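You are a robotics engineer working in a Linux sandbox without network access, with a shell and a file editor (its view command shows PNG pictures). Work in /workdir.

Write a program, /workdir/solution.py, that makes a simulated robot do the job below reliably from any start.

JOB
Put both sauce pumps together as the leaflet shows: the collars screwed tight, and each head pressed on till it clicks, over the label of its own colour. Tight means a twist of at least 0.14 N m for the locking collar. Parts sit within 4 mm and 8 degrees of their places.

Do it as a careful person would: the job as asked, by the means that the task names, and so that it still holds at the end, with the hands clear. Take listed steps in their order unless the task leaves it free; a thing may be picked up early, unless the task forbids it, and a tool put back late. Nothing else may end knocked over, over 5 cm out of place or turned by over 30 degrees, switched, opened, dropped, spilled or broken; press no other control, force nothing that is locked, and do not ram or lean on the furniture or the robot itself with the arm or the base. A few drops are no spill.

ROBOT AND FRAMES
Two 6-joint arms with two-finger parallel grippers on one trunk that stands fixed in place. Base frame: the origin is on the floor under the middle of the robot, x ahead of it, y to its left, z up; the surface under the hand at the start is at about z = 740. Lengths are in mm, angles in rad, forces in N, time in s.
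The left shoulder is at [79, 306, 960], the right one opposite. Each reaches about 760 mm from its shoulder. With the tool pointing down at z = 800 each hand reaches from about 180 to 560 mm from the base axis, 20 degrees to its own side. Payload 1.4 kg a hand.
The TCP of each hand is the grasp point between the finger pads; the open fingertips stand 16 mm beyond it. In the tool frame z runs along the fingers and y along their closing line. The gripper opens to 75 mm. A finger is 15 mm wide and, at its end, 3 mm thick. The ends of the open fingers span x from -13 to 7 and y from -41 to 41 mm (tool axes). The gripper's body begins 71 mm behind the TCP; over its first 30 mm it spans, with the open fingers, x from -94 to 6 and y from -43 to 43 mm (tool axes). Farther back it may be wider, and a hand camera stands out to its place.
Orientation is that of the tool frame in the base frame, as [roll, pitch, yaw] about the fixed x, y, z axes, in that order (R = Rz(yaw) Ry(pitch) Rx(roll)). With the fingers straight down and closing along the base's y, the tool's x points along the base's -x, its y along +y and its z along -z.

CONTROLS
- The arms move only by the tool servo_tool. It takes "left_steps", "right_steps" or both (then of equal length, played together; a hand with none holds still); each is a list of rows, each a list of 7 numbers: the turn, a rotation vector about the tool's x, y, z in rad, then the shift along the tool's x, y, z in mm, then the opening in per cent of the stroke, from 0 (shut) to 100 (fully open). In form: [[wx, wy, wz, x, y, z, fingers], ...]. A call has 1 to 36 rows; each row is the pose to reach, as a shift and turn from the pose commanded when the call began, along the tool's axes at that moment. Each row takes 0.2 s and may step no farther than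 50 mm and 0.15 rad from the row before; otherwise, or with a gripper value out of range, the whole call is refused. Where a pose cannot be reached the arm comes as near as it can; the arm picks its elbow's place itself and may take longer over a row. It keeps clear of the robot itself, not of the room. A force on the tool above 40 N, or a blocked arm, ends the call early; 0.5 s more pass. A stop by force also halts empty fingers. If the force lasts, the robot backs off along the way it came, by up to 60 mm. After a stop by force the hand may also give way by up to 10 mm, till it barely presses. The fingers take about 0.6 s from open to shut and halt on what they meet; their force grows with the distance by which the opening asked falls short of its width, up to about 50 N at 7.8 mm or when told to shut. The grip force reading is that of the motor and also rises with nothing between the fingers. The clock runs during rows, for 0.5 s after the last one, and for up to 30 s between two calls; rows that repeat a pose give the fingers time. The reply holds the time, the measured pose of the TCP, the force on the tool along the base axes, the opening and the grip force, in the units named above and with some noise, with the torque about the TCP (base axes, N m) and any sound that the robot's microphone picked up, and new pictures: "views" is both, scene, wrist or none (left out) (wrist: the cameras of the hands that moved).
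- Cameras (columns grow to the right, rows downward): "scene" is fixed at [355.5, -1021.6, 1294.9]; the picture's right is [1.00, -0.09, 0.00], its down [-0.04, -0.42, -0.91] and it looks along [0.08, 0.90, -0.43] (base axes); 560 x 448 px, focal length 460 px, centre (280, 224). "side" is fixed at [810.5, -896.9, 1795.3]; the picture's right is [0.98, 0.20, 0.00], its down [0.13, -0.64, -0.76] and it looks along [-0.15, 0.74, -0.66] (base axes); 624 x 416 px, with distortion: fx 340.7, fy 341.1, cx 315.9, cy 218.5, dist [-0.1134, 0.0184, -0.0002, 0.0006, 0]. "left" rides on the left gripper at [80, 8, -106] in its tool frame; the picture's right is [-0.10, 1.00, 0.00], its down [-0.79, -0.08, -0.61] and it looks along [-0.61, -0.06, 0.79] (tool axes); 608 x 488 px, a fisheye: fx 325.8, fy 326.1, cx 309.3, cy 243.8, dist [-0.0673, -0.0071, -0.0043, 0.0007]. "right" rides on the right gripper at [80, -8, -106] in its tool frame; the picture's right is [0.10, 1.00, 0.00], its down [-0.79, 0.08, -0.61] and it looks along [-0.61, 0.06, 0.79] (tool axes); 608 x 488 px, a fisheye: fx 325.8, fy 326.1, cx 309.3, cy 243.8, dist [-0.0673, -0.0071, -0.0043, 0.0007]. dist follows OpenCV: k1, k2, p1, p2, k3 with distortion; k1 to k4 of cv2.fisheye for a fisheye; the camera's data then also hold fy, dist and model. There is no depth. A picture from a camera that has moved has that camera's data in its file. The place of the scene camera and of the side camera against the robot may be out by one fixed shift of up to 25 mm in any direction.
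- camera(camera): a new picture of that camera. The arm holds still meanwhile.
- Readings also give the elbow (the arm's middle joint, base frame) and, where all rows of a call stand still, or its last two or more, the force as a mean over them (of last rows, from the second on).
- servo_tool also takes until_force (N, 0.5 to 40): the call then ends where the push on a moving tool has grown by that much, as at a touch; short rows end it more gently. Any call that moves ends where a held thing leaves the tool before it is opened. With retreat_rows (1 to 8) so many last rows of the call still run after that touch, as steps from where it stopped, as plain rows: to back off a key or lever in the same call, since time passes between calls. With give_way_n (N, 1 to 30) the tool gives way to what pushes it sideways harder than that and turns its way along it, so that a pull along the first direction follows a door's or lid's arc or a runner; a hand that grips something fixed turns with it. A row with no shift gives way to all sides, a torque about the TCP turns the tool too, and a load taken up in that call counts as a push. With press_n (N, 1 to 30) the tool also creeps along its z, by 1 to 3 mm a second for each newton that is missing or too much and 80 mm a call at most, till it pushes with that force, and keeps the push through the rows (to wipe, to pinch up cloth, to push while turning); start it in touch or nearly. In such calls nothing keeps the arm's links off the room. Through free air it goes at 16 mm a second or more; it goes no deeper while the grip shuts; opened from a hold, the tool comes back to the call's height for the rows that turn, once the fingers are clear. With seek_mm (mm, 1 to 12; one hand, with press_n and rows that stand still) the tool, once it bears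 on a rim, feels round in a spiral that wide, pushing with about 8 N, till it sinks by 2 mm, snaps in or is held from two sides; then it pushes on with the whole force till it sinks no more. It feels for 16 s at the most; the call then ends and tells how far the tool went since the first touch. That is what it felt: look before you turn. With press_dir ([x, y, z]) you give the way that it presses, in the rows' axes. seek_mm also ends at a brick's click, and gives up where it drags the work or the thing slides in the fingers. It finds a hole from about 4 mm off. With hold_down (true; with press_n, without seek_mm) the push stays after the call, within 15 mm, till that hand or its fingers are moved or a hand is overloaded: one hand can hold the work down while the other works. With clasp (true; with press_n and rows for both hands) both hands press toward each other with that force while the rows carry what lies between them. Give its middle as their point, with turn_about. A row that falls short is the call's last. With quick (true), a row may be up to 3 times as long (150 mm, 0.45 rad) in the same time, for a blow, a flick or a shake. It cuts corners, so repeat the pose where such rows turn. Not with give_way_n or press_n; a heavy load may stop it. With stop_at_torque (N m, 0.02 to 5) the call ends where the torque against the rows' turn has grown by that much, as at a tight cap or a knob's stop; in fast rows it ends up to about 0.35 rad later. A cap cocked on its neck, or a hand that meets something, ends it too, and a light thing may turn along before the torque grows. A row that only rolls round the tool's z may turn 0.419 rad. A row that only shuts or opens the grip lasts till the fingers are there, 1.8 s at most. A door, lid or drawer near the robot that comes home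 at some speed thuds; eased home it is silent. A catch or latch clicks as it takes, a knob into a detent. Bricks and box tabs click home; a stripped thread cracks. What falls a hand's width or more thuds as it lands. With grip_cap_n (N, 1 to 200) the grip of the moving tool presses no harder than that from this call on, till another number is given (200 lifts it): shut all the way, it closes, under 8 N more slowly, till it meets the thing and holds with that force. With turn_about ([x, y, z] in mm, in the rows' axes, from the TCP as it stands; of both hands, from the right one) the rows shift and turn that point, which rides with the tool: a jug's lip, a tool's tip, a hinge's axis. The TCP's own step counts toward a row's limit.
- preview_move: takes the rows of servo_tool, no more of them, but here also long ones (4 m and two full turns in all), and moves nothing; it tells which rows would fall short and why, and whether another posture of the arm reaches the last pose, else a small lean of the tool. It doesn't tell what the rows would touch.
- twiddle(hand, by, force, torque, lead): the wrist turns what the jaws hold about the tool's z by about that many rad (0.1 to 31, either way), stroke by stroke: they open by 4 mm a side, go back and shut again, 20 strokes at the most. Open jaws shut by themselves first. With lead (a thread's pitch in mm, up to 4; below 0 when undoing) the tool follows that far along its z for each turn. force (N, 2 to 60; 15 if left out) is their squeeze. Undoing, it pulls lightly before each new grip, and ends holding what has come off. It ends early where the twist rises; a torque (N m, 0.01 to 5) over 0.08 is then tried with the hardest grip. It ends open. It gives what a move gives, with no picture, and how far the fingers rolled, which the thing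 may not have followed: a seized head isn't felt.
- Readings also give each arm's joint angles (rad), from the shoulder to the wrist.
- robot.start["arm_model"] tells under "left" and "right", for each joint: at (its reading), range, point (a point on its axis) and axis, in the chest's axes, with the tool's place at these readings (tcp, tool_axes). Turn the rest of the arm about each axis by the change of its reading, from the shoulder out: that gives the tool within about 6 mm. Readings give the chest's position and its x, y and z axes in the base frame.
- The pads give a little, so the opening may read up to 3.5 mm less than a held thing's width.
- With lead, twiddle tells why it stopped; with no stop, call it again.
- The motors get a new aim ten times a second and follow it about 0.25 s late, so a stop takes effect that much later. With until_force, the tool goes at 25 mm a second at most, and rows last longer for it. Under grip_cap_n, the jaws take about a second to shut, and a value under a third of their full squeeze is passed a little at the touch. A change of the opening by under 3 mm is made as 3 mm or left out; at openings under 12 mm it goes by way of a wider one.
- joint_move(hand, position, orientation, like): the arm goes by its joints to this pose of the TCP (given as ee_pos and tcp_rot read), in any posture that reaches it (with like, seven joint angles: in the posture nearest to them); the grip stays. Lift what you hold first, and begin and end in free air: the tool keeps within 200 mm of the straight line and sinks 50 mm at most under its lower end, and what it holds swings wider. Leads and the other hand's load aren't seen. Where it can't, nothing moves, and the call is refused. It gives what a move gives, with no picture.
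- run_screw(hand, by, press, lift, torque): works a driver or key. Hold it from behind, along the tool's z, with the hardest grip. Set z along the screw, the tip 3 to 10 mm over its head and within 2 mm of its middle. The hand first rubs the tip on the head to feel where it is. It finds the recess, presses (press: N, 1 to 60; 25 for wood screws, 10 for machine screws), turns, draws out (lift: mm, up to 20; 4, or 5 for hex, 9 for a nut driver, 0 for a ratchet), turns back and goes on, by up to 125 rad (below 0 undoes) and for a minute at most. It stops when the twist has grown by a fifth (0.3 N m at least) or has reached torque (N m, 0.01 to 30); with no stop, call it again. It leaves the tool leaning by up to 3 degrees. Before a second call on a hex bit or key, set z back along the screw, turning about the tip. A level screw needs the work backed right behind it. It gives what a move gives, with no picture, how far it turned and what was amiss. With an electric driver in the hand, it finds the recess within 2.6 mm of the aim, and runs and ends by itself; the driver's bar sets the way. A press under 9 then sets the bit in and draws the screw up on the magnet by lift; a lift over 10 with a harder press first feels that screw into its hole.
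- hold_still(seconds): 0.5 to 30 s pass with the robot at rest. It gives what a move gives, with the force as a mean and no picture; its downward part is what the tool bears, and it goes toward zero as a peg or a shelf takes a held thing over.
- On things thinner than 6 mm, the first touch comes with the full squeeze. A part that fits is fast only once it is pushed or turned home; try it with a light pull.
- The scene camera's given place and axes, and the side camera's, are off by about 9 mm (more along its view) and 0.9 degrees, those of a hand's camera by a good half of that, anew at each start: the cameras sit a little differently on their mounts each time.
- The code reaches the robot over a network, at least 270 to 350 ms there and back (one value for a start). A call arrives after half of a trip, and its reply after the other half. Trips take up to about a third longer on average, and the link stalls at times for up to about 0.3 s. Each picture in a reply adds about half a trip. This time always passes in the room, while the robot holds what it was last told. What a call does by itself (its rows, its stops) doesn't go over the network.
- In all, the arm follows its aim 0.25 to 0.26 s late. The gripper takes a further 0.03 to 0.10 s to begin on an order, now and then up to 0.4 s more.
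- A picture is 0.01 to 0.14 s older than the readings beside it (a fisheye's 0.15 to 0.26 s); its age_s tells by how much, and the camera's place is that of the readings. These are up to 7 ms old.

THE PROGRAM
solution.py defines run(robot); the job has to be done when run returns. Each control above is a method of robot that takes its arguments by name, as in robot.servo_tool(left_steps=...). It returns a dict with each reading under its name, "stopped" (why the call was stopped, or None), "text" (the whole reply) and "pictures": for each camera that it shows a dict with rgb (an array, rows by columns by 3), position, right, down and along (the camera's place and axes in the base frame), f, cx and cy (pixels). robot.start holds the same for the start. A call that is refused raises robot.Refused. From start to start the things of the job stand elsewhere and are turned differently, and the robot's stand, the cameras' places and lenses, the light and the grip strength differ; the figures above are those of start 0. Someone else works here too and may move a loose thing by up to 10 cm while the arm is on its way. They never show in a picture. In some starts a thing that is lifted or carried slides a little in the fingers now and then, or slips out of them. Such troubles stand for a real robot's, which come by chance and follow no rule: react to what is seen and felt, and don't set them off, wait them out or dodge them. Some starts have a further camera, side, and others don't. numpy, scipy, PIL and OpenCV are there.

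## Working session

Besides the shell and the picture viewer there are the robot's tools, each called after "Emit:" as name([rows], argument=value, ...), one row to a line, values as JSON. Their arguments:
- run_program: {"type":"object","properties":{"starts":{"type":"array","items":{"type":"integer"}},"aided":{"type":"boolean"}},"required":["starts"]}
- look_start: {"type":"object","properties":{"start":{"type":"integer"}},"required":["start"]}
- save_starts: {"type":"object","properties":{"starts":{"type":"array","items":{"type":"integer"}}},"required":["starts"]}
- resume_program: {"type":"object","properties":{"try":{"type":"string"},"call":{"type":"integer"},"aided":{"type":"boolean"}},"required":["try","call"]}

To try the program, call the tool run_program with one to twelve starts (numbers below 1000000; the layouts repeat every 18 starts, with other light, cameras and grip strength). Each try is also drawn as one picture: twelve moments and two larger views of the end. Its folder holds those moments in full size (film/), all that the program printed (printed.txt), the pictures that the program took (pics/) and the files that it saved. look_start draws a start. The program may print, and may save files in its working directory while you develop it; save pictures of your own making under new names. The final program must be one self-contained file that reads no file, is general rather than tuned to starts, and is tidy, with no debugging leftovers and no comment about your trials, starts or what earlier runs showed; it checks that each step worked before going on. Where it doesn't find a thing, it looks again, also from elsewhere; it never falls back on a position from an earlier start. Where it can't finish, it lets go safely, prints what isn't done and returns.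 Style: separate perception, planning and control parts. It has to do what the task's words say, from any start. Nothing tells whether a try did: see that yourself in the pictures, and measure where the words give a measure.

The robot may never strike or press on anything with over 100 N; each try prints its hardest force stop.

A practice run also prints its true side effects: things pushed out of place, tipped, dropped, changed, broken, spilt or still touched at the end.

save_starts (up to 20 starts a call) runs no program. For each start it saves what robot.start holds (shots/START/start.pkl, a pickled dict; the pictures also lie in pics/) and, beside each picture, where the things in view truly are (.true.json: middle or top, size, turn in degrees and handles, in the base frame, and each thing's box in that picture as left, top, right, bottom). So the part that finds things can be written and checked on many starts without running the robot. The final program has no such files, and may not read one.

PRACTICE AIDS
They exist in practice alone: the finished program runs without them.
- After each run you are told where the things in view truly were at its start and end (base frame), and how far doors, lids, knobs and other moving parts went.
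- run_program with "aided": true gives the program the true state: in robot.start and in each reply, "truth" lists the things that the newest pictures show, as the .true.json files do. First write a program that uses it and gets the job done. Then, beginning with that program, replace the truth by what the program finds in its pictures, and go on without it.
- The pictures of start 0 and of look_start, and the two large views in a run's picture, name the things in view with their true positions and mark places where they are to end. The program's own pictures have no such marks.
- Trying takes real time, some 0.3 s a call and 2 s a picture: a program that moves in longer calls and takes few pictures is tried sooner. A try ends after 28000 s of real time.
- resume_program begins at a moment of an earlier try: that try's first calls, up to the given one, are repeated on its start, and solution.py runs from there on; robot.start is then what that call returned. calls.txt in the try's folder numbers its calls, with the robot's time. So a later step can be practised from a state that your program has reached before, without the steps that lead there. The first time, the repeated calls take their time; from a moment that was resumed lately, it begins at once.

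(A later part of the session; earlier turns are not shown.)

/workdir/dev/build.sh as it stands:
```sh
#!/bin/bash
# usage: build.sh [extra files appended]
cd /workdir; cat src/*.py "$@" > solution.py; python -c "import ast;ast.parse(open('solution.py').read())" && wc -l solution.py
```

View /workdir/v/a.jpg

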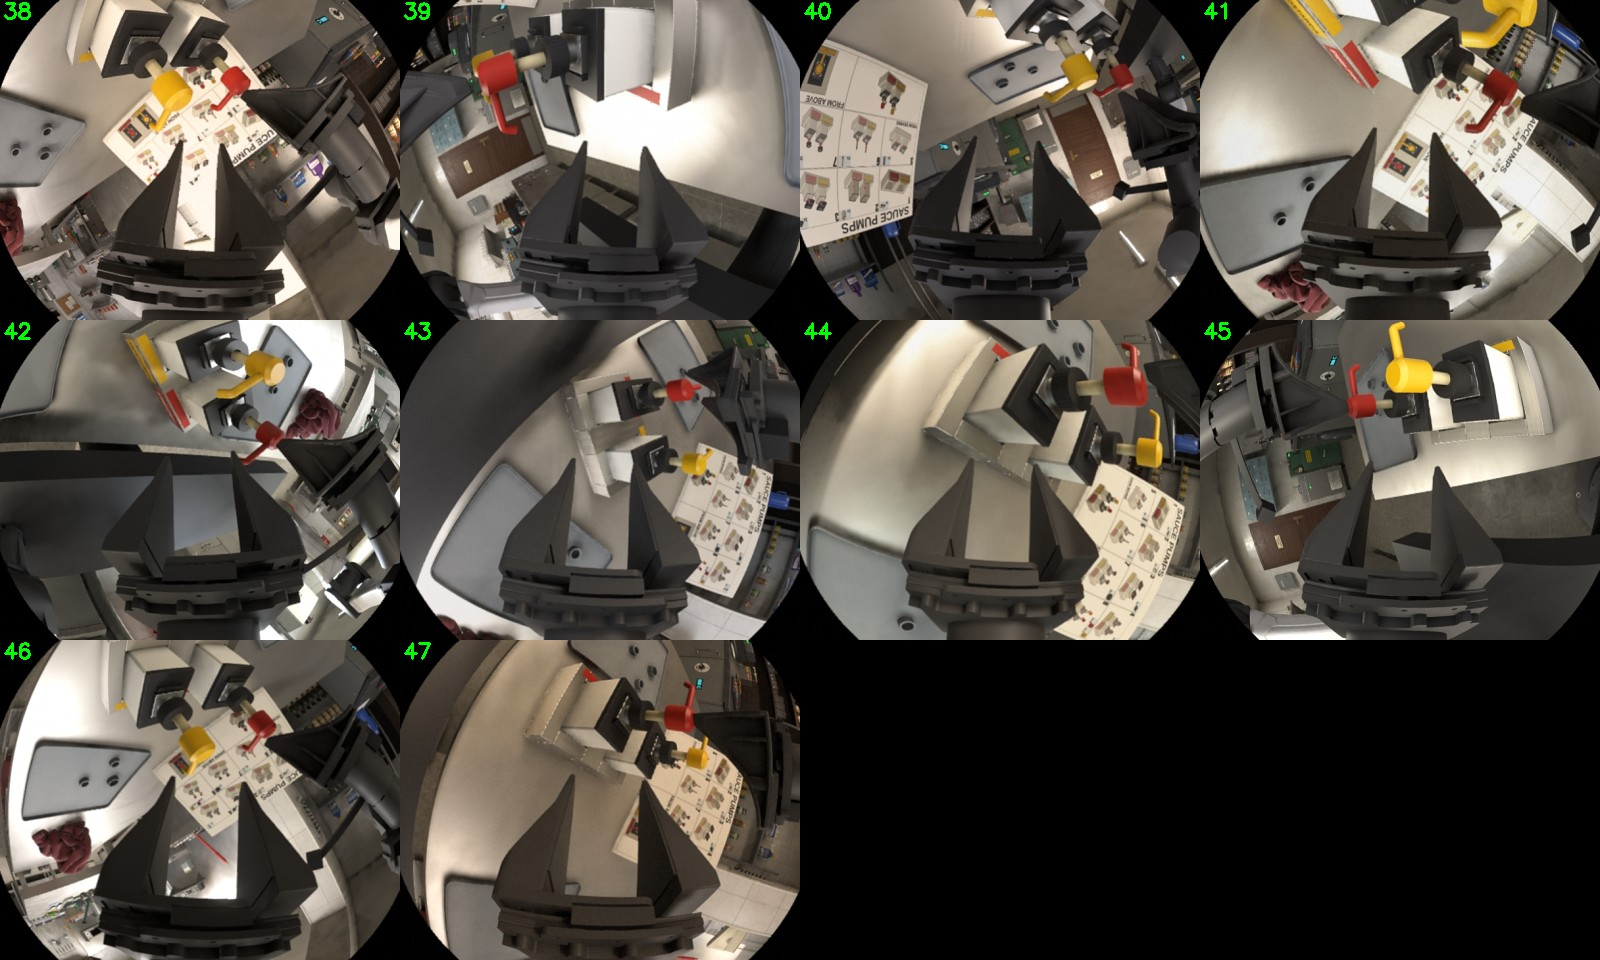

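```bash
cd /workdir; for d in runs/045_start*; do echo -n "$(basename $d):$(grep -ciE "snap|click" $d/log.txt) "; done; echo; cat dev/mos.py; ls runs/047_start39/pics/*.png | xargs -n1 basename | sort -n | sed -n 20,75p | tr '\n' ' '; echo; head -3 runs/047_start39/calls.txt; grep -v servo_tool runs/047_start47/calls.txt | head;  grep -v servo_tool runs/047_start43/calls.txt | head
```

```text
045_start28:2 045_start29:2 045_start30:2 045_start31:2 045_start32:0 045_start33:2 045_start34:2 045_start35:2 045_start36:2 045_start37:2 
import sys,glob,cv2,numpy as np
run=sys.argv[1];ns=sys.argv[2].split(',');cols=int(sys.argv[3]) if len(sys.argv)>3 else 4;sc=float(sys.argv[4]) if len(sys.argv)>4 else 0.6
ims=[]
for n in ns:
    f=glob.glob(f'runs/{run}/pics/{int(n):03d}_*.png')[0];im=cv2.imread(f)
    im=cv2.resize(im,None,fx=sc,fy=sc,interpolation=cv2.INTER_AREA if sc<1 else cv2.INTER_CUBIC);cv2.putText(im,f.split('/')[-1][:-4],(5,18),0,0.55,(0,255,0),2);ims.append(im)
while len(ims)%cols: ims.append(0*ims[0])
cv2.imwrite('v/a.jpg',np.vstack([np.hstack(ims[i:i+cols]) for i in range(0,len(ims),cols)]),[1,88])
047_right.png 054_left.png 056_left.png 060_left.png 064_left.png 068_left.png 070_left.png 074_left.png 077_left.png 080_left.png 082_left.png 085_left.png 092_left.png 096_left.png 098_right.png 099_left.png 104_right.png 105_left.png 112_right.png 113_left.png 117_right.png 118_left.png 120_right.png 121_left.png 123_right.png 124_left.png 126_right.png 127_left.png 132_right.png 133_left.png 136_left.png 139_left.png 141_left.png 147_left.png 149_left.png 151_right.png 152_left.png 156_right.png 157_left.png 161_right.png 162_left.png 166_right.png 167_left.png 171_right.png 172_left.png 174_right.png 175_left.png 177_right.png 178_left.png 183_right.png 184_left.png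 190_left.png 192_left.png 195_left.png 204_right.png 205_left.png 
1 3.5 s servo_tool
2 5.9 s servo_tool
3 8.2 s servo_tool
642 1737.5 s joint_move
644 1743.0 s joint_move
67 259.7 s joint_move
69 265.0 s joint_move
199 645.3 s joint_move
201 650.2 s joint_move
```

```bash
cd /workdir; python dev/mos.py 047_start39 161,162,171,172,174,175,177,178,183,184,190,204 4 0.62
```

```text
(no output)
```

View /workdir/v/a.jpg

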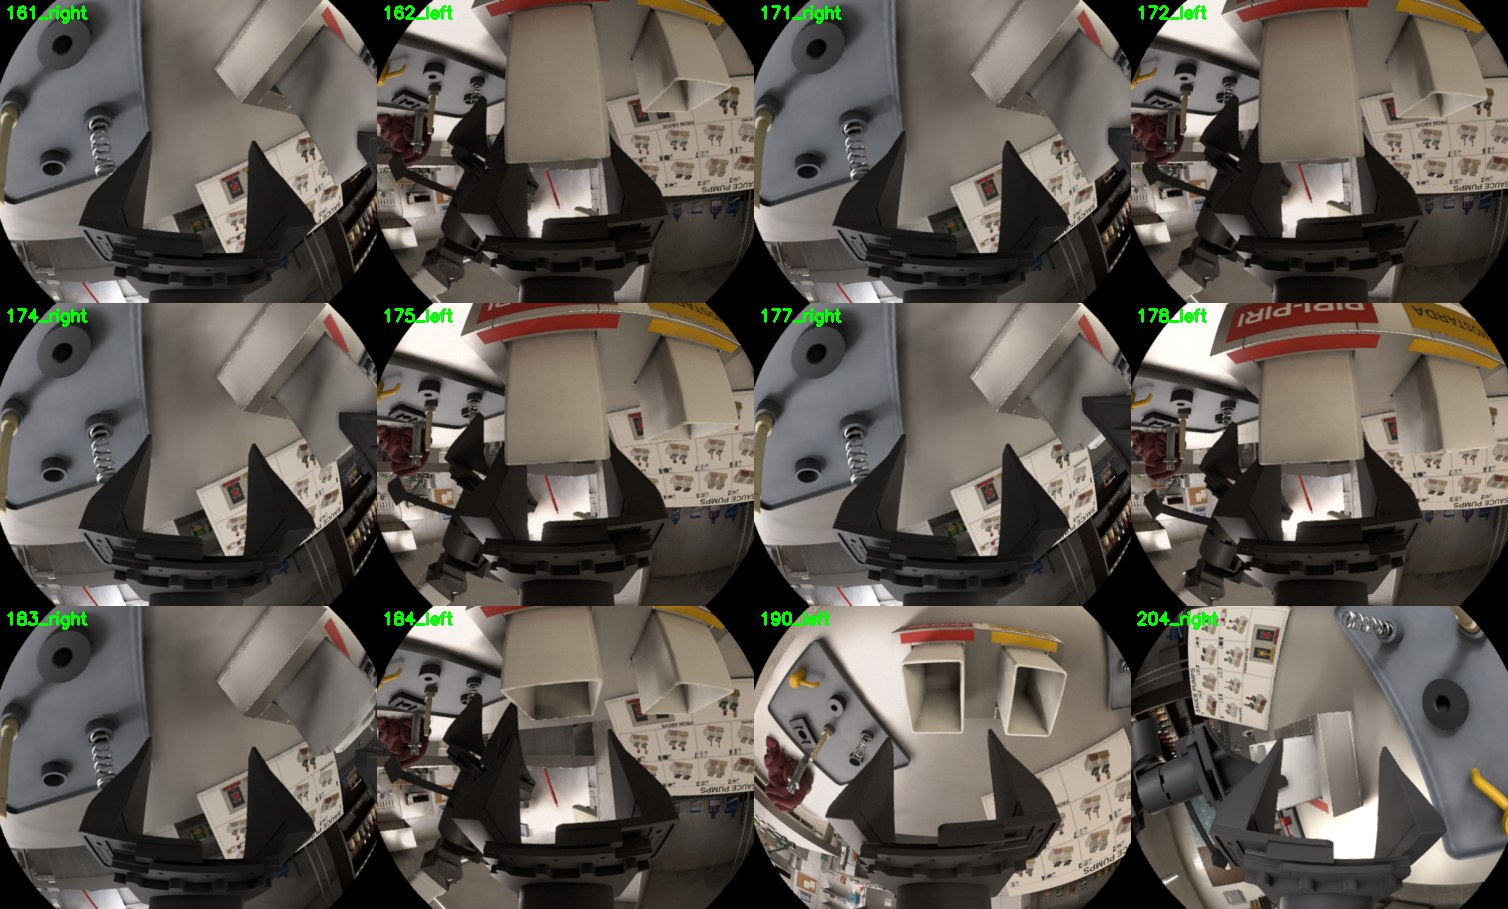

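```bash
cd /workdir; sed -n 634,646p runs/047_start47/calls.txt | tr '\n' ';'; ls runs/047_start47/pics/*.png | xargs -n1 basename | sort -n | awk -F_ '$1>672 && $1<730' | tr '\n' ' '
```

```text
634 1720.2 s servo_tool;635 1721.3 s servo_tool;636 1725.1 s servo_tool;637 1727.3 s servo_tool;638 1728.4 s servo_tool;639 1731.2 s servo_tool;640 1733.4 s servo_tool;641 1736.4 s servo_tool;642 1737.5 s joint_move;643 1742.0 s servo_tool;644 1743.0 s joint_move;645 1747.3 s servo_tool;646 1748.3 s servo_tool;685_left.png 689_right.png 691_right.png 694_right.png 697_right.png 705_right.png 707_right.png 710_right.png 713_right.png 715_right.png 718_right.png 722_right.png 724_right.png 726_left.png 727_right.png 729_left.png 
```

```bash
cd /workdir; python dev/mos.py 047_start47 689,691,694,697,705,707 3 0.7
```

```text
(no output)
```

View /workdir/v/a.jpg

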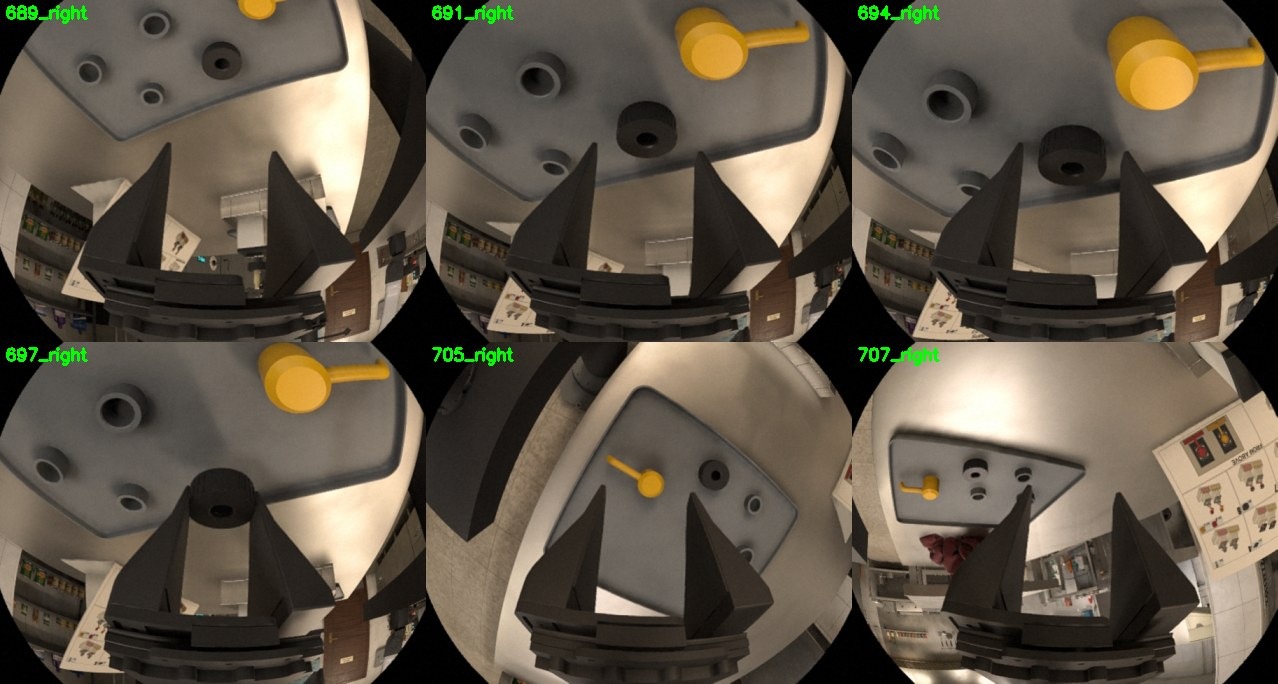

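```bash
cd /workdir; cmp solution.py dev/solution_047.py && echo same; cat dev/x_a.py; cat dev/st.py | head -30; dev/build.sh dev/x_harness.py dev/x_a.py; df -h /workdir | tail -1
```

```text
same
def run(robot): run_dev(robot)
import sys,re,glob,collections,numpy as np
np.set_printoptions(precision=2,suppress=True,linewidth=200)
R=collections.defaultdict(list)
for d in sorted(glob.glob(f'/workdir/runs/{sys.argv[1]}_start*'),key=lambda d:int(d.split('start')[1])):
    L=open(d+'/log.txt').read().split('\n');dips=0;last=None;push=0;o=[];q=1;mode=0
    for l in L:
        if ' dipped' in l: dips+=1
        if ' lowered' in l: push=re.search(r'lowered \(\d+, (\d+)',l).group(1)
        if 'measured' in l or 'SCREWED' in l: last=l
        if 'TAKE' in l: mode=1
        if 'gripped' in l: mode=0
        if ' look' in l and mode:
            for n,a,b in re.findall(r'\*(\w+):([\d.]+)/(\d+)',l):
                if int(b)>20: R['q_'+n].append(float(a))
        if 'Done: fitting' in l:
            k=l.split()[-1];v=[float(x) for x in re.findall(r'-?\d+\.?\d*',last.split('off')[1].split('sd')[0])]
            R[k].append(v[:7]);o.append('%s%d/%s'%(k[:2],dips,push));dips=0
        if 'Done: screw' in l: R['screwed'].append([float(x) for x in re.findall(r'-?\d+\.?\d*',last.split('off')[1])][:6]+[0])
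    print(d.split('_')[-1],' '.join(o))
for k,v in R.items():
    v=np.array(v)
    if k.startswith('q_'): print(k,np.sort(v)[:6],len(v))
    else: print(k,'lat max %.1f z %.1f..%.1f tilt max %.1f q %.2f..%.2f'%(np.hypot(v[:,0],v[:,1]).max(),v[:,2].min(),v[:,2].max(),np.hypot(v[:,3],v[:,4]).max(),v[:,6].min(),v[:,6].max()),'yaw max %.1f'%abs(v[:,5]).max())
2950 solution.py
/dev/vda        252G   12G   71G  14% /
```

Emit:
run_program(starts=[48,49,50,51,52,53,54,55,56,57], aided=true)

```text
start 48: the program ran to its end; ended at 2807 s after 1022 calls; force stops 0; side effects: none; picture: runs/048_start48/film.png
truly, at the start (base frame, mm): sauce pump stand middle [353.0, 135.0, 765.0], turned 100.0 degrees; sauce jar middle [470.0, 588.0, 796.0], turned -84.0 degrees; jar lid middle [321.0, 571.0, 754.0], turned -84.0 degrees; pump barrel middle [494.0, 508.0, 799.0], turned -84.0 degrees; pump spring middle [463.0, 431.0, 774.0], turned -84.0 degrees; pump piston middle [400.0, 498.0, 788.0], turned -84.0 degrees; sauce jar middle [468.0, -248.0, 796.0], turned -41.0 degrees; jar lid middle [335.0, -228.0, 754.0], turned -14.0 degrees; pump barrel middle [502.0, -164.0, 799.0], turned -88.0 degrees; pump spring middle [460.0, -92.0, 774.0], turned -88.0 degrees; pump piston middle [407.0, -166.0, 788.0], turned -88.0 degrees; locking collar middle [373.0, 426.0, 752.0], turned 6.0 degrees; yellow pump head middle [294.0, -152.0, 758.0], turned -88.0 degrees; locking collar middle [370.0, -99.0, 752.0], turned 2.0 degrees; red pump head middle [290.0, 467.0, 758.0], turned -84.0 degrees; red staff t-shirt middle [438.0, -487.0, 784.0], its own corners (two of the hem, then the upper outer ends) [[429.0, -393.0, 744.0], [457.0, -497.0, 742.0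], [308.0, -406.0, 752.0], [497.0, -417.0, 741.0]], the middle of its top edge [405.0, -598.0, 745.0], 12% lying open
truly, at the end (base frame, mm): sauce pump stand middle [393.0, 92.0, 765.0], turned 101.0 degrees; sauce jar middle [382.0, 142.0, 798.0], turned -81.0 degrees; jar lid middle [382.0, 142.0, 855.0], turned -82.0 degrees; pump barrel middle [382.0, 142.0, 834.0], turned -173.0 degrees; pump piston middle [382.0, 141.0, 889.0], turned -135.0 degrees; sauce jar middle [403.0, 40.0, 798.0], turned -81.0 degrees; jar lid middle [403.0, 40.0, 855.0], turned -82.0 degrees; pump barrel middle [403.0, 40.0, 834.0], turned -81.0 degrees; pump spring middle [403.0, 40.0, 815.0], turned -73.0 degrees; pump piston middle [404.0, 40.0, 889.0], turned -66.0 degrees; locking collar middle [382.0, 142.0, 885.0], turned -80.0 degrees; yellow pump head middle [426.0, 44.0, 935.0], turned 100.0 degrees; locking collar middle [403.0, 40.0, 885.0], turned 25.0 degrees; red pump head middle [404.0, 146.0, 935.0], turned 101.0 degrees; red staff t-shirt middle [438.0, -487.0, 784.0], its own corners (two of the hem, then the upper outer ends) [[429.0, -393.0, 744.0], [457.0, -497.0, 742.0], [308.0, -406.0, 752.0], [497.0, -417.0, 741.0]], the middle of its top edge [405.0, -598.0, 745.0], 12% lying open; left sauce pump tray middle [393.0, 509.0, 749.0], turned -84.0 degrees
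159 Snag: the jar does not go in
1022 Both pumps are together.

start 49: the program ran to its end; ended at 2543 s after 906 calls; force stops 0; side effects: none; picture: runs/048_start49/film.png
truly, at the start (base frame, mm): sauce pump stand middle [363.0, 66.0, 765.0], turned 8.0 degrees; sauce jar middle [454.0, 373.0, 796.0], turned -95.0 degrees; jar lid middle [304.0, 387.0, 754.0], turned -95.0 degrees; pump barrel middle [461.0, 290.0, 799.0], turned -95.0 degrees; pump spring middle [415.0, 221.0, 774.0], turned -95.0 degrees; pump piston middle [367.0, 299.0, 788.0], turned -95.0 degrees; sauce jar middle [412.0, -426.0, 796.0], turned 91.0 degrees; jar lid middle [248.0, -383.0, 754.0], turned -153.0 degrees; pump barrel middle [462.0, -329.0, 799.0], turned -93.0 degrees; pump spring middle [425.0, -254.0, 774.0], turned -93.0 degrees; pump piston middle [367.0, -325.0, 788.0], turned -93.0 degrees; locking collar middle [326.0, 234.0, 752.0], turned -5.0 degrees; yellow pump head middle [256.0, -302.0, 758.0], turned -93.0 degrees; locking collar middle [335.0, -255.0, 752.0], turned -3.0 degrees; red pump head middle [253.0, 291.0, 758.0], turned -95.0 degrees; left sauce pump tray middle [363.0, 311.0, 749.0], turned -95.0 degrees
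truly, at the end (base frame, mm): sauce pump stand middle [363.0, 66.0, 765.0], turned 8.0 degrees; sauce jar middle [415.0, 73.0, 798.0], turned -174.0 degrees; jar lid middle [415.0, 73.0, 855.0], turned -176.0 degrees; pump barrel middle [413.0, 74.0, 834.0], turned -174.0 degrees; pump piston middle [414.0, 74.0, 889.0], turned -144.0 degrees; sauce jar middle [312.0, 58.0, 798.0], turned -174.0 degrees; jar lid middle [312.0, 58.0, 855.0], turned 4.0 degrees; pump barrel middle [310.0, 58.0, 834.0], turned 4.0 degrees; pump spring middle [310.0, 57.0, 815.0], turned -73.0 degrees; pump piston middle [310.0, 58.0, 889.0], turned -37.0 degrees; locking collar middle [413.0, 74.0, 885.0], turned 20.0 degrees; yellow pump head middle [313.0, 36.0, 935.0], turned 8.0 degrees; locking collar middle [310.0, 58.0, 885.0], turned -38.0 degrees; red pump head middle [417.0, 52.0, 935.0], turned 8.0 degrees; left sauce pump tray middle [363.0, 311.0, 749.0], turned -95.0 degrees; right sauce pump tray middle [362.0, -336.0, 749.0], turned -93.0 degrees
452 Snag: the collar is not where it was
906 Both pumps are together.

start 50: the program ran to its end; ended at 2339 s after 870 calls; force stops 0; side effects: none; picture: runs/048_start50/film.png
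truly, at the start (base frame, mm): sauce pump stand middle [333.0, 34.0, 765.0], turned 113.0 degrees; sauce jar middle [505.0, 430.0, 796.0], turned -88.0 degrees; jar lid middle [355.0, 424.0, 754.0], turned -88.0 degrees; pump barrel middle [523.0, 349.0, 799.0], turned -88.0 degrees; pump spring middle [487.0, 274.0, 774.0], turned -88.0 degrees; pump piston middle [429.0, 345.0, 788.0], turned -88.0 degrees; sauce jar middle [511.0, -351.0, 796.0], turned -84.0 degrees; jar lid middle [373.0, -379.0, 754.0], turned -64.0 degrees; pump barrel middle [469.0, -275.0, 799.0], turned -77.0 degrees; pump spring middle [470.0, -199.0, 774.0], turned -84.0 degrees; pump piston middle [423.0, -277.0, 788.0], turned -84.0 degrees; locking collar middle [396.0, 276.0, 752.0], turned 2.0 degrees; yellow pump head middle [306.0, -261.0, 758.0], turned 142.0 degrees; locking collar middle [381.0, -213.0, 752.0], turned 6.0 degrees; red pump head middle [317.0, 322.0, 758.0], turned -88.0 degrees; right sauce pump tray middle [420.0, -290.0, 749.0], turned -84.0 degrees
truly, at the end (base frame, mm): sauce pump stand middle [332.0, 34.0, 765.0], turned 113.0 degrees; sauce jar middle [311.0, 82.0, 798.0], turned -68.0 degrees; jar lid middle [311.0, 82.0, 855.0], turned -70.0 degrees; pump barrel middle [311.0, 83.0, 834.0], turned -159.0 degrees; pump piston middle [311.0, 83.0, 889.0], turned -128.0 degrees; sauce jar middle [352.0, -14.0, 798.0], turned -69.0 degrees; jar lid middle [352.0, -14.0, 855.0], turned 110.0 degrees; pump barrel middle [353.0, -15.0, 834.0], turned -70.0 degrees; pump spring middle [352.0, -16.0, 815.0], turned -54.0 degrees; pump piston middle [353.0, -15.0, 889.0], turned -40.0 degrees; locking collar middle [311.0, 83.0, 885.0], turned 23.0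 degrees; yellow pump head middle [374.0, -6.0, 934.0], turned 113.0 degrees; locking collar middle [353.0, -15.0, 885.0], turned -4.0 degrees; red pump head middle [331.0, 91.0, 935.0], turned 113.0 degrees; left sauce pump tray middle [423.0, 357.0, 749.0], turned -88.0 degrees; right sauce pump tray middle [420.0, -290.0, 749.0], turned -84.0 degrees
870 Both pumps are together.

start 51: the program ran to its end; ended at 2264 s after 851 calls; force stops 0; side effects: none; picture: runs/048_start51/film.png
truly, at the start (base frame, mm): sauce pump stand middle [335.0, 7.0, 765.0], turned -167.0 degrees; sauce jar middle [519.0, 427.0, 796.0], turned -97.0 degrees; jar lid middle [370.0, 445.0, 754.0], turned -97.0 degrees; pump barrel middle [525.0, 344.0, 799.0], turned -97.0 degrees; pump spring middle [476.0, 276.0, 774.0], turned -97.0 degrees; pump piston middle [430.0, 355.0, 788.0], turned -97.0 degrees; sauce jar middle [460.0, -347.0, 796.0], turned -148.0 degrees; jar lid middle [338.0, -345.0, 754.0], turned -90.0 degrees; pump barrel middle [368.0, -439.0, 795.0], turned -11.0 degrees; pump spring middle [463.0, -190.0, 774.0], turned -90.0 degrees; pump piston middle [408.0, -263.0, 788.0], turned -90.0 degrees; locking collar middle [388.0, 292.0, 752.0], turned -7.0 degrees; yellow pump head middle [278.0, -285.0, 758.0], turned -90.0 degrees; locking collar middle [373.0, -195.0, 752.0], turned 0.0 degrees; red pump head middle [317.0, 350.0, 758.0], turned -97.0 degrees; left sauce pump tray middle [427.0, 368.0, 749.0], turned -97.0 degrees
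truly, at the end (base frame, mm): sauce pump stand middle [335.0, 7.0, 765.0], turned -167.0 degrees; sauce jar middle [386.0, 18.0, 798.0], turned -169.0 degrees; jar lid middle [386.0, 18.0, 855.0], turned -171.0 degrees; pump barrel middle [386.0, 18.0, 834.0], turned -170.0 degrees; pump piston middle [387.0, 19.0, 889.0], turned -140.0 degrees; sauce jar middle [284.0, -6.0, 798.0], turned 12.0 degrees; jar lid middle [284.0, -6.0, 855.0], turned 10.0 degrees; pump barrel middle [284.0, -7.0, 834.0], turned 100.0 degrees; pump piston middle [284.0, -7.0, 889.0], turned -35.0 degrees; locking collar middle [386.0, 18.0, 885.0], turned -88.0 degrees; yellow pump head middle [382.0, 40.0, 935.0], turned -168.0 degrees; locking collar middle [284.0, -7.0, 885.0], turned -4.0 degrees; red pump head middle [279.0, 15.0, 935.0], turned -167.0 degrees; left sauce pump tray middle [427.0, 368.0, 749.0], turned -97.0 degrees; right sauce pump tray middle [403.0, -275.0, 749.0], turned -90.0 degrees; red staff t-shirt middle [438.0, -587.0, 784.0], its own corners (two of the hem, then the upper outer ends) [[429.0, -493.0, 744.0], [457.0, -597.0, 742.0], [308.0, -506.0, 752.0], [497.0, -517.0, 741.0]], the middle of its top edge [405.0, -698.0, 745.0], 12% lying open
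851 Both pumps are together.

start 52: the program ran to its end; ended at 2274 s after 854 calls; force stops 0; side effects: none; picture: runs/048_start52/film.png
truly, at the start (base frame, mm): sauce pump stand middle [394.0, 83.0, 765.0], turned -160.0 degrees; sauce jar middle [557.0, 519.0, 796.0], turned -84.0 degrees; jar lid middle [408.0, 502.0, 754.0], turned -84.0 degrees; pump barrel middle [581.0, 439.0, 799.0], turned -84.0 degrees; pump spring middle [550.0, 362.0, 774.0], turned -84.0 degrees; pump piston middle [487.0, 429.0, 788.0], turned -84.0 degrees; sauce jar middle [379.0, -428.0, 792.0], turned -107.0 degrees; jar lid middle [416.0, -320.0, 754.0], turned -116.0 degrees; pump barrel middle [556.0, -334.0, 799.0], turned -32.0 degrees; pump spring middle [537.0, -210.0, 774.0], turned -104.0 degrees; pump piston middle [467.0, -268.0, 788.0], turned -104.0 degrees; locking collar middle [460.0, 357.0, 752.0], turned 6.0 degrees; yellow pump head middle [362.0, -224.0, 758.0], turned -104.0 degrees; locking collar middle [449.0, -194.0, 752.0], turned -14.0 degrees; red pump head middle [377.0, 398.0, 758.0], turned -84.0 degrees; left sauce pump tray middle [481.0, 440.0, 749.0], turned -84.0 degrees
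truly, at the end (base frame, mm): sauce pump stand middle [394.0, 83.0, 765.0], turned -161.0 degrees; sauce jar middle [443.0, 100.0, 798.0], turned -162.0 degrees; jar lid middle [443.0, 100.0, 855.0], turned -164.0 degrees; pump barrel middle [443.0, 99.0, 834.0], turned -163.0 degrees; pump piston middle [442.0, 100.0, 889.0], turned -128.0 degrees; sauce jar middle [344.0, 65.0, 798.0], turned 19.0 degrees; jar lid middle [344.0, 65.0, 855.0], turned 17.0 degrees; pump barrel middle [343.0, 65.0, 834.0], turned 17.0 degrees; pump piston middle [343.0, 65.0, 889.0], turned -57.0 degrees; locking collar middle [443.0, 99.0, 885.0], turned -83.0 degrees; yellow pump head middle [435.0, 121.0, 935.0], turned -160.0 degrees; locking collar middle [343.0, 65.0, 885.0], turned -12.0 degrees; red pump head middle [336.0, 86.0, 935.0], turned -161.0 degrees; left sauce pump tray middle [480.0, 440.0, 749.0], turned -84.0 degrees; right sauce pump tray middle [459.0, -278.0, 749.0], turned -104.0 degrees; red staff t-shirt middle [488.0, -587.0, 784.0], its own corners (two of the hem, then the upper outer ends) [[479.0, -493.0, 744.0], [507.0, -597.0, 742.0], [358.0, -506.0, 752.0], [547.0, -517.0, 741.0]], the middle of its top edge [455.0, -698.0, 745.0], 12% lying open
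854 Both pumps are together.

start 53: the program ran to its end; ended at 3031 s after 678 calls; force stops 0; side effects: none; picture: runs/048_start53/film.png
truly, at the start (base frame, mm): sauce pump stand middle [359.0, 62.0, 765.0], turned 54.0 degrees; sauce jar middle [516.0, 472.0, 796.0], turned -94.0 degrees; jar lid middle [367.0, 482.0, 754.0], turned -94.0 degrees; pump barrel middle [526.0, 390.0, 799.0], turned -94.0 degrees; pump spring middle [481.0, 319.0, 774.0], turned -94.0 degrees; pump piston middle [431.0, 396.0, 788.0], turned -94.0 degrees; sauce jar middle [513.0, -335.0, 796.0], turned -147.0 degrees; jar lid middle [358.0, -342.0, 754.0], turned -81.0 degrees; pump barrel middle [391.0, -443.0, 795.0], turned 27.0 degrees; pump spring middle [463.0, -190.0, 774.0], turned -90.0 degrees; pump piston middle [408.0, -263.0, 788.0], turned -90.0 degrees; locking collar middle [392.0, 330.0, 752.0], turned -4.0 degrees; yellow pump head middle [296.0, -245.0, 758.0], turned -90.0 degrees; locking collar middle [373.0, -195.0, 752.0], turned 0.0 degrees; red pump head middle [318.0, 385.0, 758.0], turned -94.0 degrees; right sauce pump tray middle [403.0, -275.0, 749.0], turned -90.0 degrees
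truly, at the end (base frame, mm): sauce pump stand middle [359.0, 62.0, 765.0], turned 54.0 degrees; sauce jar middle [451.0, 440.0, 803.0], turned -112.0 degrees; jar lid middle [367.0, 481.0, 754.0], turned -94.0 degrees; pump barrel middle [536.0, 387.0, 800.0], turned -96.0 degrees; pump spring middle [481.0, 319.0, 774.0], turned -94.0 degrees; pump piston middle [431.0, 396.0, 788.0], turned -94.0 degrees; sauce jar middle [328.0, 19.0, 798.0], turned -126.0 degrees; jar lid middle [358.0, -342.0, 754.0], turned -81.0 degrees; pump barrel middle [391.0, -443.0, 795.0], turned 27.0 degrees; pump spring middle [463.0, -190.0, 774.0], turned -90.0 degrees; pump piston middle [408.0, -263.0, 788.0], turned -90.0 degrees; locking collar middle [392.0, 330.0, 752.0], turned -4.0 degrees; yellow pump head middle [296.0, -245.0, 758.0], turned -90.0 degrees; locking collar middle [373.0, -195.0, 752.0], turned 0.0 degrees; red pump head middle [318.0, 385.0, 758.0], turned -94.0 degrees; left sauce pump tray middle [427.0, 408.0, 749.0], turned -94.0 degrees
104 Snag: a part slipped out of the left hand
122 Snag: the jar is not where it was
209 Snag: the jar was not found
277 Snag: the jar was not found
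343 Snag: the jar was not found
411 Snag: the jar was not found
472 Snag: the jar was not found
536 Snag: the jar was not found
603 Snag: the jar was not found
676 Snag: the jar was not found
676 Giving up: 10 attempts were in vain
678 Not done: fitting the red pump's jar; fitting the yellow pump's lid; fitting the red pump's lid; fitting the yellow pump's barrel; fitting the red pump's barrel; fitting the yellow pump's spring; fitting the red pump's spring; fitting the yellow pump's piston; fitting the red pump's piston; fitting the yellow pump's collar; screwing the yellow pump's collar tight; fitting the red pump's collar; screwing the red pump's collar tight; fitting the yellow pump's head; fitting the red pump's head

start 54: the program ran to its end; ended at 2541 s after 922 calls; force stops 0; side effects: none; picture: runs/048_start54/film.png
truly, at the start (base frame, mm): sauce pump stand middle [361.0, -27.0, 765.0], turned -18.0 degrees; sauce jar middle [498.0, 384.0, 796.0], turned -98.0 degrees; jar lid middle [350.0, 403.0, 754.0], turned -98.0 degrees; pump barrel middle [502.0, 300.0, 799.0], turned -98.0 degrees; pump spring middle [453.0, 233.0, 774.0], turned -98.0 degrees; pump piston middle [408.0, 313.0, 788.0], turned -98.0 degrees; sauce jar middle [506.0, -378.0, 796.0], turned 88.0 degrees; jar lid middle [336.0, -351.0, 754.0], turned 16.0 degrees; pump barrel middle [299.0, -495.0, 795.0], turned 175.0 degrees; pump spring middle [463.0, -240.0, 774.0], turned -90.0 degrees; pump piston middle [408.0, -313.0, 788.0], turned -90.0 degrees; locking collar middle [364.0, 250.0, 752.0], turned -8.0 degrees; yellow pump head middle [384.0, -502.0, 754.0], turned 60.0 degrees; locking collar middle [373.0, -245.0, 752.0], turned 0.0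 degrees; red pump head middle [295.0, 310.0, 758.0], turned -98.0 degrees; right sauce pump tray middle [403.0, -325.0, 749.0], turned -90.0 degrees
truly, at the end (base frame, mm): sauce pump stand middle [361.0, -27.0, 765.0], turned -18.0 degrees; sauce jar middle [311.0, -11.0, 798.0], turned 160.0 degrees; jar lid middle [311.0, -11.0, 855.0], turned 158.0 degrees; pump barrel middle [311.0, -10.0, 834.0], turned -111.0 degrees; pump piston middle [311.0, -11.0, 889.0], turned -157.0 degrees; sauce jar middle [410.0, -44.0, 798.0], turned 160.0 degrees; jar lid middle [410.0, -44.0, 855.0], turned 158.0 degrees; pump barrel middle [410.0, -44.0, 834.0], turned -111.0 degrees; pump spring middle [410.0, -43.0, 815.0], turned -68.0 degrees; pump piston middle [410.0, -44.0, 889.0], turned -51.0 degrees; locking collar middle [311.0, -10.0, 885.0], turned -105.0 degrees; yellow pump head middle [304.0, -32.0, 935.0], turned -18.0 degrees; locking collar middle [410.0, -44.0, 885.0], turned -24.0 degrees; red pump head middle [403.0, -65.0, 935.0], turned -18.0 degrees; right sauce pump tray middle [403.0, -325.0, 749.0], turned -90.0 degrees; left sauce pump tray middle [405.0, 325.0, 749.0], turned -98.0 degrees
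131 Snag: the lid is not where it was
217 Snag: the lid does not sit right
922 Both pumps are together.

start 55: the program ran to its end; ended at 2396 s after 887 calls; force stops 0; side effects: none; picture: runs/048_start55/film.png
truly, at the start (base frame, mm): sauce pump stand middle [428.0, 91.0, 765.0], turned -24.0 degrees; sauce jar middle [564.0, 483.0, 796.0], turned -93.0 degrees; jar lid middle [414.0, 490.0, 754.0], turned -93.0 degrees; pump barrel middle [575.0, 400.0, 799.0], turned -93.0 degrees; pump spring middle [531.0, 329.0, 774.0], turned -93.0 degrees; pump piston middle [480.0, 405.0, 788.0], turned -93.0 degrees; sauce jar middle [532.0, -351.0, 796.0], turned -93.0 degrees; jar lid middle [382.0, -344.0, 754.0], turned -93.0 degrees; pump barrel middle [517.0, -266.0, 799.0], turned -170.0 degrees; pump spring middle [514.0, -195.0, 774.0], turned -93.0 degrees; pump piston middle [456.0, -265.0, 788.0], turned -93.0 degrees; locking collar middle [441.0, 338.0, 752.0], turned -3.0 degrees; yellow pump head middle [423.0, -419.0, 754.0], turned 137.0 degrees; locking collar middle [424.0, -195.0, 752.0], turned -3.0 degrees; red pump head middle [367.0, 392.0, 758.0], turned -93.0 degrees; left sauce pump tray middle [475.0, 417.0, 749.0], turned -93.0 degrees
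truly, at the end (base frame, mm): sauce pump stand middle [428.0, 91.0, 765.0], turned -24.0 degrees; sauce jar middle [382.0, 113.0, 798.0], turned 154.0 degrees; jar lid middle [382.0, 113.0, 855.0], turned 153.0 degrees; pump barrel middle [381.0, 114.0, 834.0], turned -116.0 degrees; pump piston middle [380.0, 113.0, 889.0], turned -132.0 degrees; sauce jar middle [476.0, 69.0, 798.0], turned -26.0 degrees; jar lid middle [476.0, 69.0, 855.0], turned -27.0 degrees; pump barrel middle [477.0, 68.0, 834.0], turned -117.0 degrees; pump piston middle [476.0, 68.0, 889.0], turned -43.0 degrees; locking collar middle [381.0, 114.0, 885.0], turned -88.0 degrees; yellow pump head middle [371.0, 93.0, 935.0], turned -25.0 degrees; locking collar middle [477.0, 68.0, 885.0], turned -29.0 degrees; red pump head middle [467.0, 48.0, 935.0], turned -24.0 degrees; left sauce pump tray middle [475.0, 417.0, 749.0], turned -93.0 degrees; right sauce pump tray middle [450.0, -277.0, 749.0], turned -93.0 degrees; red staff t-shirt middle [488.0, -587.0, 784.0], its own corners (two of the hem, then the upper outer ends) [[479.0, -493.0, 744.0], [507.0, -597.0, 742.0], [358.0, -506.0, 752.0], [547.0, -517.0, 741.0]], the middle of its top edge [455.0, -698.0, 745.0], 12% lying open
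887 Both pumps are together.

start 56: the program ran to its end; ended at 2557 s after 938 calls; force stops 0; side effects: none; picture: runs/048_start56/film.png
truly, at the start (base frame, mm): sauce pump stand middle [482.0, 136.0, 765.0], turned 41.0 degrees; sauce jar middle [535.0, 492.0, 796.0], turned -87.0 degrees; jar lid middle [385.0, 484.0, 754.0], turned -87.0 degrees; pump barrel middle [554.0, 411.0, 799.0], turned -87.0 degrees; pump spring middle [517.0, 336.0, 774.0], turned -87.0 degrees; pump piston middle [459.0, 406.0, 788.0], turned -87.0 degrees; sauce jar middle [516.0, -297.0, 796.0], turned 89.0 degrees; jar lid middle [428.0, -391.0, 750.0], turned -92.0 degrees; pump barrel middle [376.0, -312.0, 799.0], turned -113.0 degrees; pump spring middle [528.0, -144.0, 774.0], turned -91.0 degrees; pump piston middle [471.0, -216.0, 788.0], turned -91.0 degrees; locking collar middle [427.0, 336.0, 752.0], turned 3.0 degrees; yellow pump head middle [358.0, -214.0, 758.0], turned 32.0 degrees; locking collar middle [438.0, -147.0, 752.0], turned -1.0 degrees; red pump head middle [348.0, 382.0, 758.0], turned -87.0 degrees; red staff t-shirt middle [488.0, -537.0, 784.0], its own corners (two of the hem, then the upper outer ends) [[479.0, -443.0, 744.0], [507.0, -547.0, 742.0], [358.0, -456.0, 752.0], [547.0, -467.0, 741.0]], the middle of its top edge [455.0, -648.0, 745.0], 12% lying open
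truly, at the end (base frame, mm): sauce pump stand middle [482.0, 136.0, 765.0], turned 41.0 degrees; sauce jar middle [522.0, 170.0, 798.0], turned -141.0 degrees; jar lid middle [522.0, 170.0, 855.0], turned -143.0 degrees; pump barrel middle [522.0, 169.0, 834.0], turned -142.0 degrees; pump spring middle [522.0, 168.0, 815.0], turned -157.0 degrees; pump piston middle [522.0, 169.0, 889.0], turned -129.0 degrees; sauce jar middle [444.0, 101.0, 798.0], turned -141.0 degrees; jar lid middle [444.0, 101.0, 855.0], turned 38.0 degrees; pump barrel middle [444.0, 100.0, 834.0], turned -52.0 degrees; pump spring middle [443.0, 100.0, 815.0], turned -41.0 degrees; pump piston middle [444.0, 101.0, 889.0], turned -83.0 degrees; locking collar middle [522.0, 169.0, 885.0], turned -82.0 degrees; yellow pump head middle [459.0, 84.0, 935.0], turned 42.0 degrees; locking collar middle [444.0, 100.0, 885.0], turned 42.0 degrees; red pump head middle [537.0, 152.0, 935.0], turned 41.0 degrees; left sauce pump tray middle [453.0, 418.0, 749.0], turned -87.0 degrees
938 Both pumps are together.

start 57: the program ran to its end; ended at 2531 s after 937 calls; force stops 0; side effects: none; picture: runs/048_start57/film.png
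truly, at the start (base frame, mm): sauce pump stand middle [473.0, 201.0, 765.0], turned -114.0 degrees; sauce jar middle [566.0, 638.0, 796.0], turned -95.0 degrees; jar lid middle [416.0, 651.0, 754.0], turned -95.0 degrees; pump barrel middle [574.0, 555.0, 799.0], turned -95.0 degrees; pump spring middle [528.0, 486.0, 774.0], turned -95.0 degrees; pump piston middle [479.0, 564.0, 788.0], turned -95.0 degrees; sauce jar middle [544.0, -171.0, 796.0], turned -122.0 degrees; jar lid middle [424.0, -188.0, 754.0], turned 68.0 degrees; pump barrel middle [489.0, -294.0, 795.0], turned -146.0 degrees; pump spring middle [513.0, -40.0, 774.0], turned -90.0 degrees; pump piston middle [458.0, -113.0, 788.0], turned -90.0 degrees; locking collar middle [439.0, 499.0, 752.0], turned -5.0 degrees; yellow pump head middle [340.0, -66.0, 758.0], turned 129.0 degrees; locking collar middle [423.0, -45.0, 752.0], turned 0.0 degrees; red pump head middle [366.0, 555.0, 758.0], turned -95.0 degrees; red staff t-shirt middle [488.0, -437.0, 784.0], its own corners (two of the hem, then the upper outer ends) [[479.0, -343.0, 744.0], [507.0, -447.0, 742.0], [358.0, -356.0, 752.0], [547.0, -367.0, 741.0]], the middle of its top edge [455.0, -548.0, 745.0], 12% lying open
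truly, at the end (base frame, mm): sauce pump stand middle [474.0, 201.0, 765.0], turned -114.0 degrees; sauce jar middle [494.0, 248.0, 798.0], turned -115.0 degrees; jar lid middle [494.0, 248.0, 855.0], turned -117.0 degrees; pump barrel middle [493.0, 248.0, 834.0], turned -117.0 degrees; pump piston middle [493.0, 247.0, 889.0], turned -140.0 degrees; sauce jar middle [453.0, 153.0, 798.0], turned -116.0 degrees; jar lid middle [453.0, 153.0, 855.0], turned 63.0 degrees; pump barrel middle [453.0, 154.0, 834.0], turned -117.0 degrees; pump spring middle [454.0, 153.0, 815.0], turned -86.0 degrees; pump piston middle [453.0, 154.0, 889.0], turned -71.0 degrees; locking collar middle [493.0, 248.0, 885.0], turned -62.0 degrees; yellow pump head middle [473.0, 256.0, 936.0], turned -114.0 degrees; locking collar middle [453.0, 154.0, 885.0], turned 33.0 degrees; red pump head middle [433.0, 163.0, 935.0], turned -113.0 degrees; red staff t-shirt middle [488.0, -437.0, 784.0], its own corners (two of the hem, then the upper outer ends) [[479.0, -343.0, 744.0], [507.0, -447.0, 742.0], [358.0, -356.0, 752.0], [547.0, -367.0, 741.0]], the middle of its top edge [455.0, -548.0, 745.0], 12% lying open; left sauce pump tray middle [475.0, 576.0, 749.0], turned -95.0 degrees
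937 Both pumps are together.
```

```bash
cd /workdir; dev/build.sh; cmp solution.py dev/solution_047.py && echo tidy; awk '$1>=90 && $1<=215' runs/048_start53/log.txt | grep -v bearings | cut -c1-330 | head -70
```

```text
2817 solution.py
tidy
  92   look l *jar:0.82/148
  94   look l *jar:0.71/168
  97   look l *jar:0.62/193
 101  gripped 57.5 17.0 place [12.7  0.  96.2] F [ 1.4  0.4 -0.3] M [-0.02 -0.02  0.  ]
 103   look l *jar:0.62/168
 104    ! servo_tool stopped in row 13 (left hand): the held thing left the tool; the commanded pose is now the measured one ['heard: thud', 'stopped in row 13 (left hand): the held thing left the tool; the commanded pose is now the measured one'] 42.6 69.5
 104 >>> Snag: a part slipped out of the left hand
 104     at do > bring > travel > follow > play > notice_drops
 104     truth sta [359  62 765] y54 t0 jar [515 472 819] y-94 t0 lid [367 482 754] y-94 t0 bar [526 390 799] y-94 t0 spr [481 319 774] y-94 t0 pis [431 396 788] y-94 t0 jar [328  19 798] y-126 t0 lid [ 358 -342  754] y-81 t0 bar [ 391 -443  795] y27 t0 spr [ 463 -190  774] y-90 t0 pis [ 408 -263  788] y-90 t0 col [392 330 752] 
 104 CHECKPOINT snag rss 258 t 379.8 wall 786 cpu 114
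 110   look l barrel:0.21/45
 112   look l barrel:0.25/55
 115   look l barrel:0.23/72 piston:0.08/39
 117   look l 
 119   look l barrel:0.30/52
 119   finds find_ jar 5 views [451 438 796]/t0:0.70
 120 TAKE jar left at [451. 438. 744.] tilt 0 pitch 10 cost 3.8 h 80
 122   look l barrel:0.26/72 *jar:0.35/143
 122 >>> Snag: the jar is not where it was
 122     at do > fetch > pick_up > take > reach_for > inspect
 122     truth sta [359  62 765] y54 t0 jar [451 440 803] y-112 t10 lid [367 481 754] y-94 t0 bar [536 387 800] y-96 t13 spr [481 319 774] y-94 t0 pis [431 396 788] y-94 t0 jar [328  19 798] y-126 t0 lid [ 358 -342  754] y-81 t0 bar [ 391 -443  795] y27 t0 spr [ 463 -190  774] y-90 t0 pis [ 408 -263  788] y-90 t0 col [392 330 75
 122 CHECKPOINT snag rss 258 t 438.3 wall 858 cpu 120
 126   look l barrel:0.23/73
 129   look l barrel:0.21/79 piston:0.02/41 spring:0.19/20
 131   look l 
 134   look l 
 136   look l 
 136   finds toppl jar 5 views [324 319 784]/t95:0.27
 136   finds find_ jar 5 views [324 319 784]/t95:0.22 [296 450 796]/t0:0.21
 138   look l barrel:0.29/40
 140   look l lid:0.31/110 barrel:0.22/75
 142   look l barrel:0.12/40 piston:0.41/35
 144   look l barrel:0.25/64
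 144   finds toppl jar 9 views [323 317 772]/t90:0.21
 144   finds find_ jar 9 views [457 437 796]/t0:0.42 [294 323 796]/t0:0.27 [301 476 796]/t0:0.21
 146   look l barrel:0.17/59
 146    confirm jar [457. 437. 796.] 0.42 False
 149   look r 
 151   look r 
 154   look r 
 157   look r 
 159   look r 
 162   look r 
 165   look r 
 168   look r 
 171   look l 
 174   look l 
 174   finds toppl jar 20 views [452 438 803]/t122:0.29 [297 495 800]/t94:0.24 [ 222 -281  786]/t91:0.22
 174   finds find_ jar 20 views [454 436 796]/t0:0.44 [ 486 -426  792]/t0:0.19 [297 495 800]/t94:0.19
 177   look l barrel:0.18/100
 177    confirm jar [454. 436. 796.] 0.44 False
 180   look l 
 182   look l 
 184   look l barrel:0.28/36
 187   look r 
 190   look l 
 193   look l 
 196   look r 
 199   look l 
 202   look r 
 204   look r 
 204   finds toppl jar 31 views [286 703 784]/t90:0.30 [451 439 805]/t122:0.22
 204   finds find_ jar 31 views [452 436 796]/t0:0.51 [285 692 792]/t0:0.34 [ 491 -380  796]/t0:0.23
 207   look l barrel:0.22/71 piston:0.19/35
 207    confirm jar [452. 436. 796.] 0.51 False
 209   look l 
 209    confirm jar [285. 692. 792.] 0.34 False
 209 >>> Snag: the jar was not found
 209     at recover > find_again > search
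 209     truth sta [359  62 765] y54 t0 jar [451 440 803] y-112 t10 lid [367 481 754] y-94 t0 bar [536 387 800] y-96 t13 spr [481 319 774] y-94 t0 pis [431 396 788] y-94 t0 jar [328  19 798] y-126 t0 lid [ 358 -342  754] y-81 t0 bar [ 391 -443  795] y27 t0 spr [ 463 -190  774] y-90 t0 pis [ 408 -263  788] y-90 t0 col [392 330 75
```

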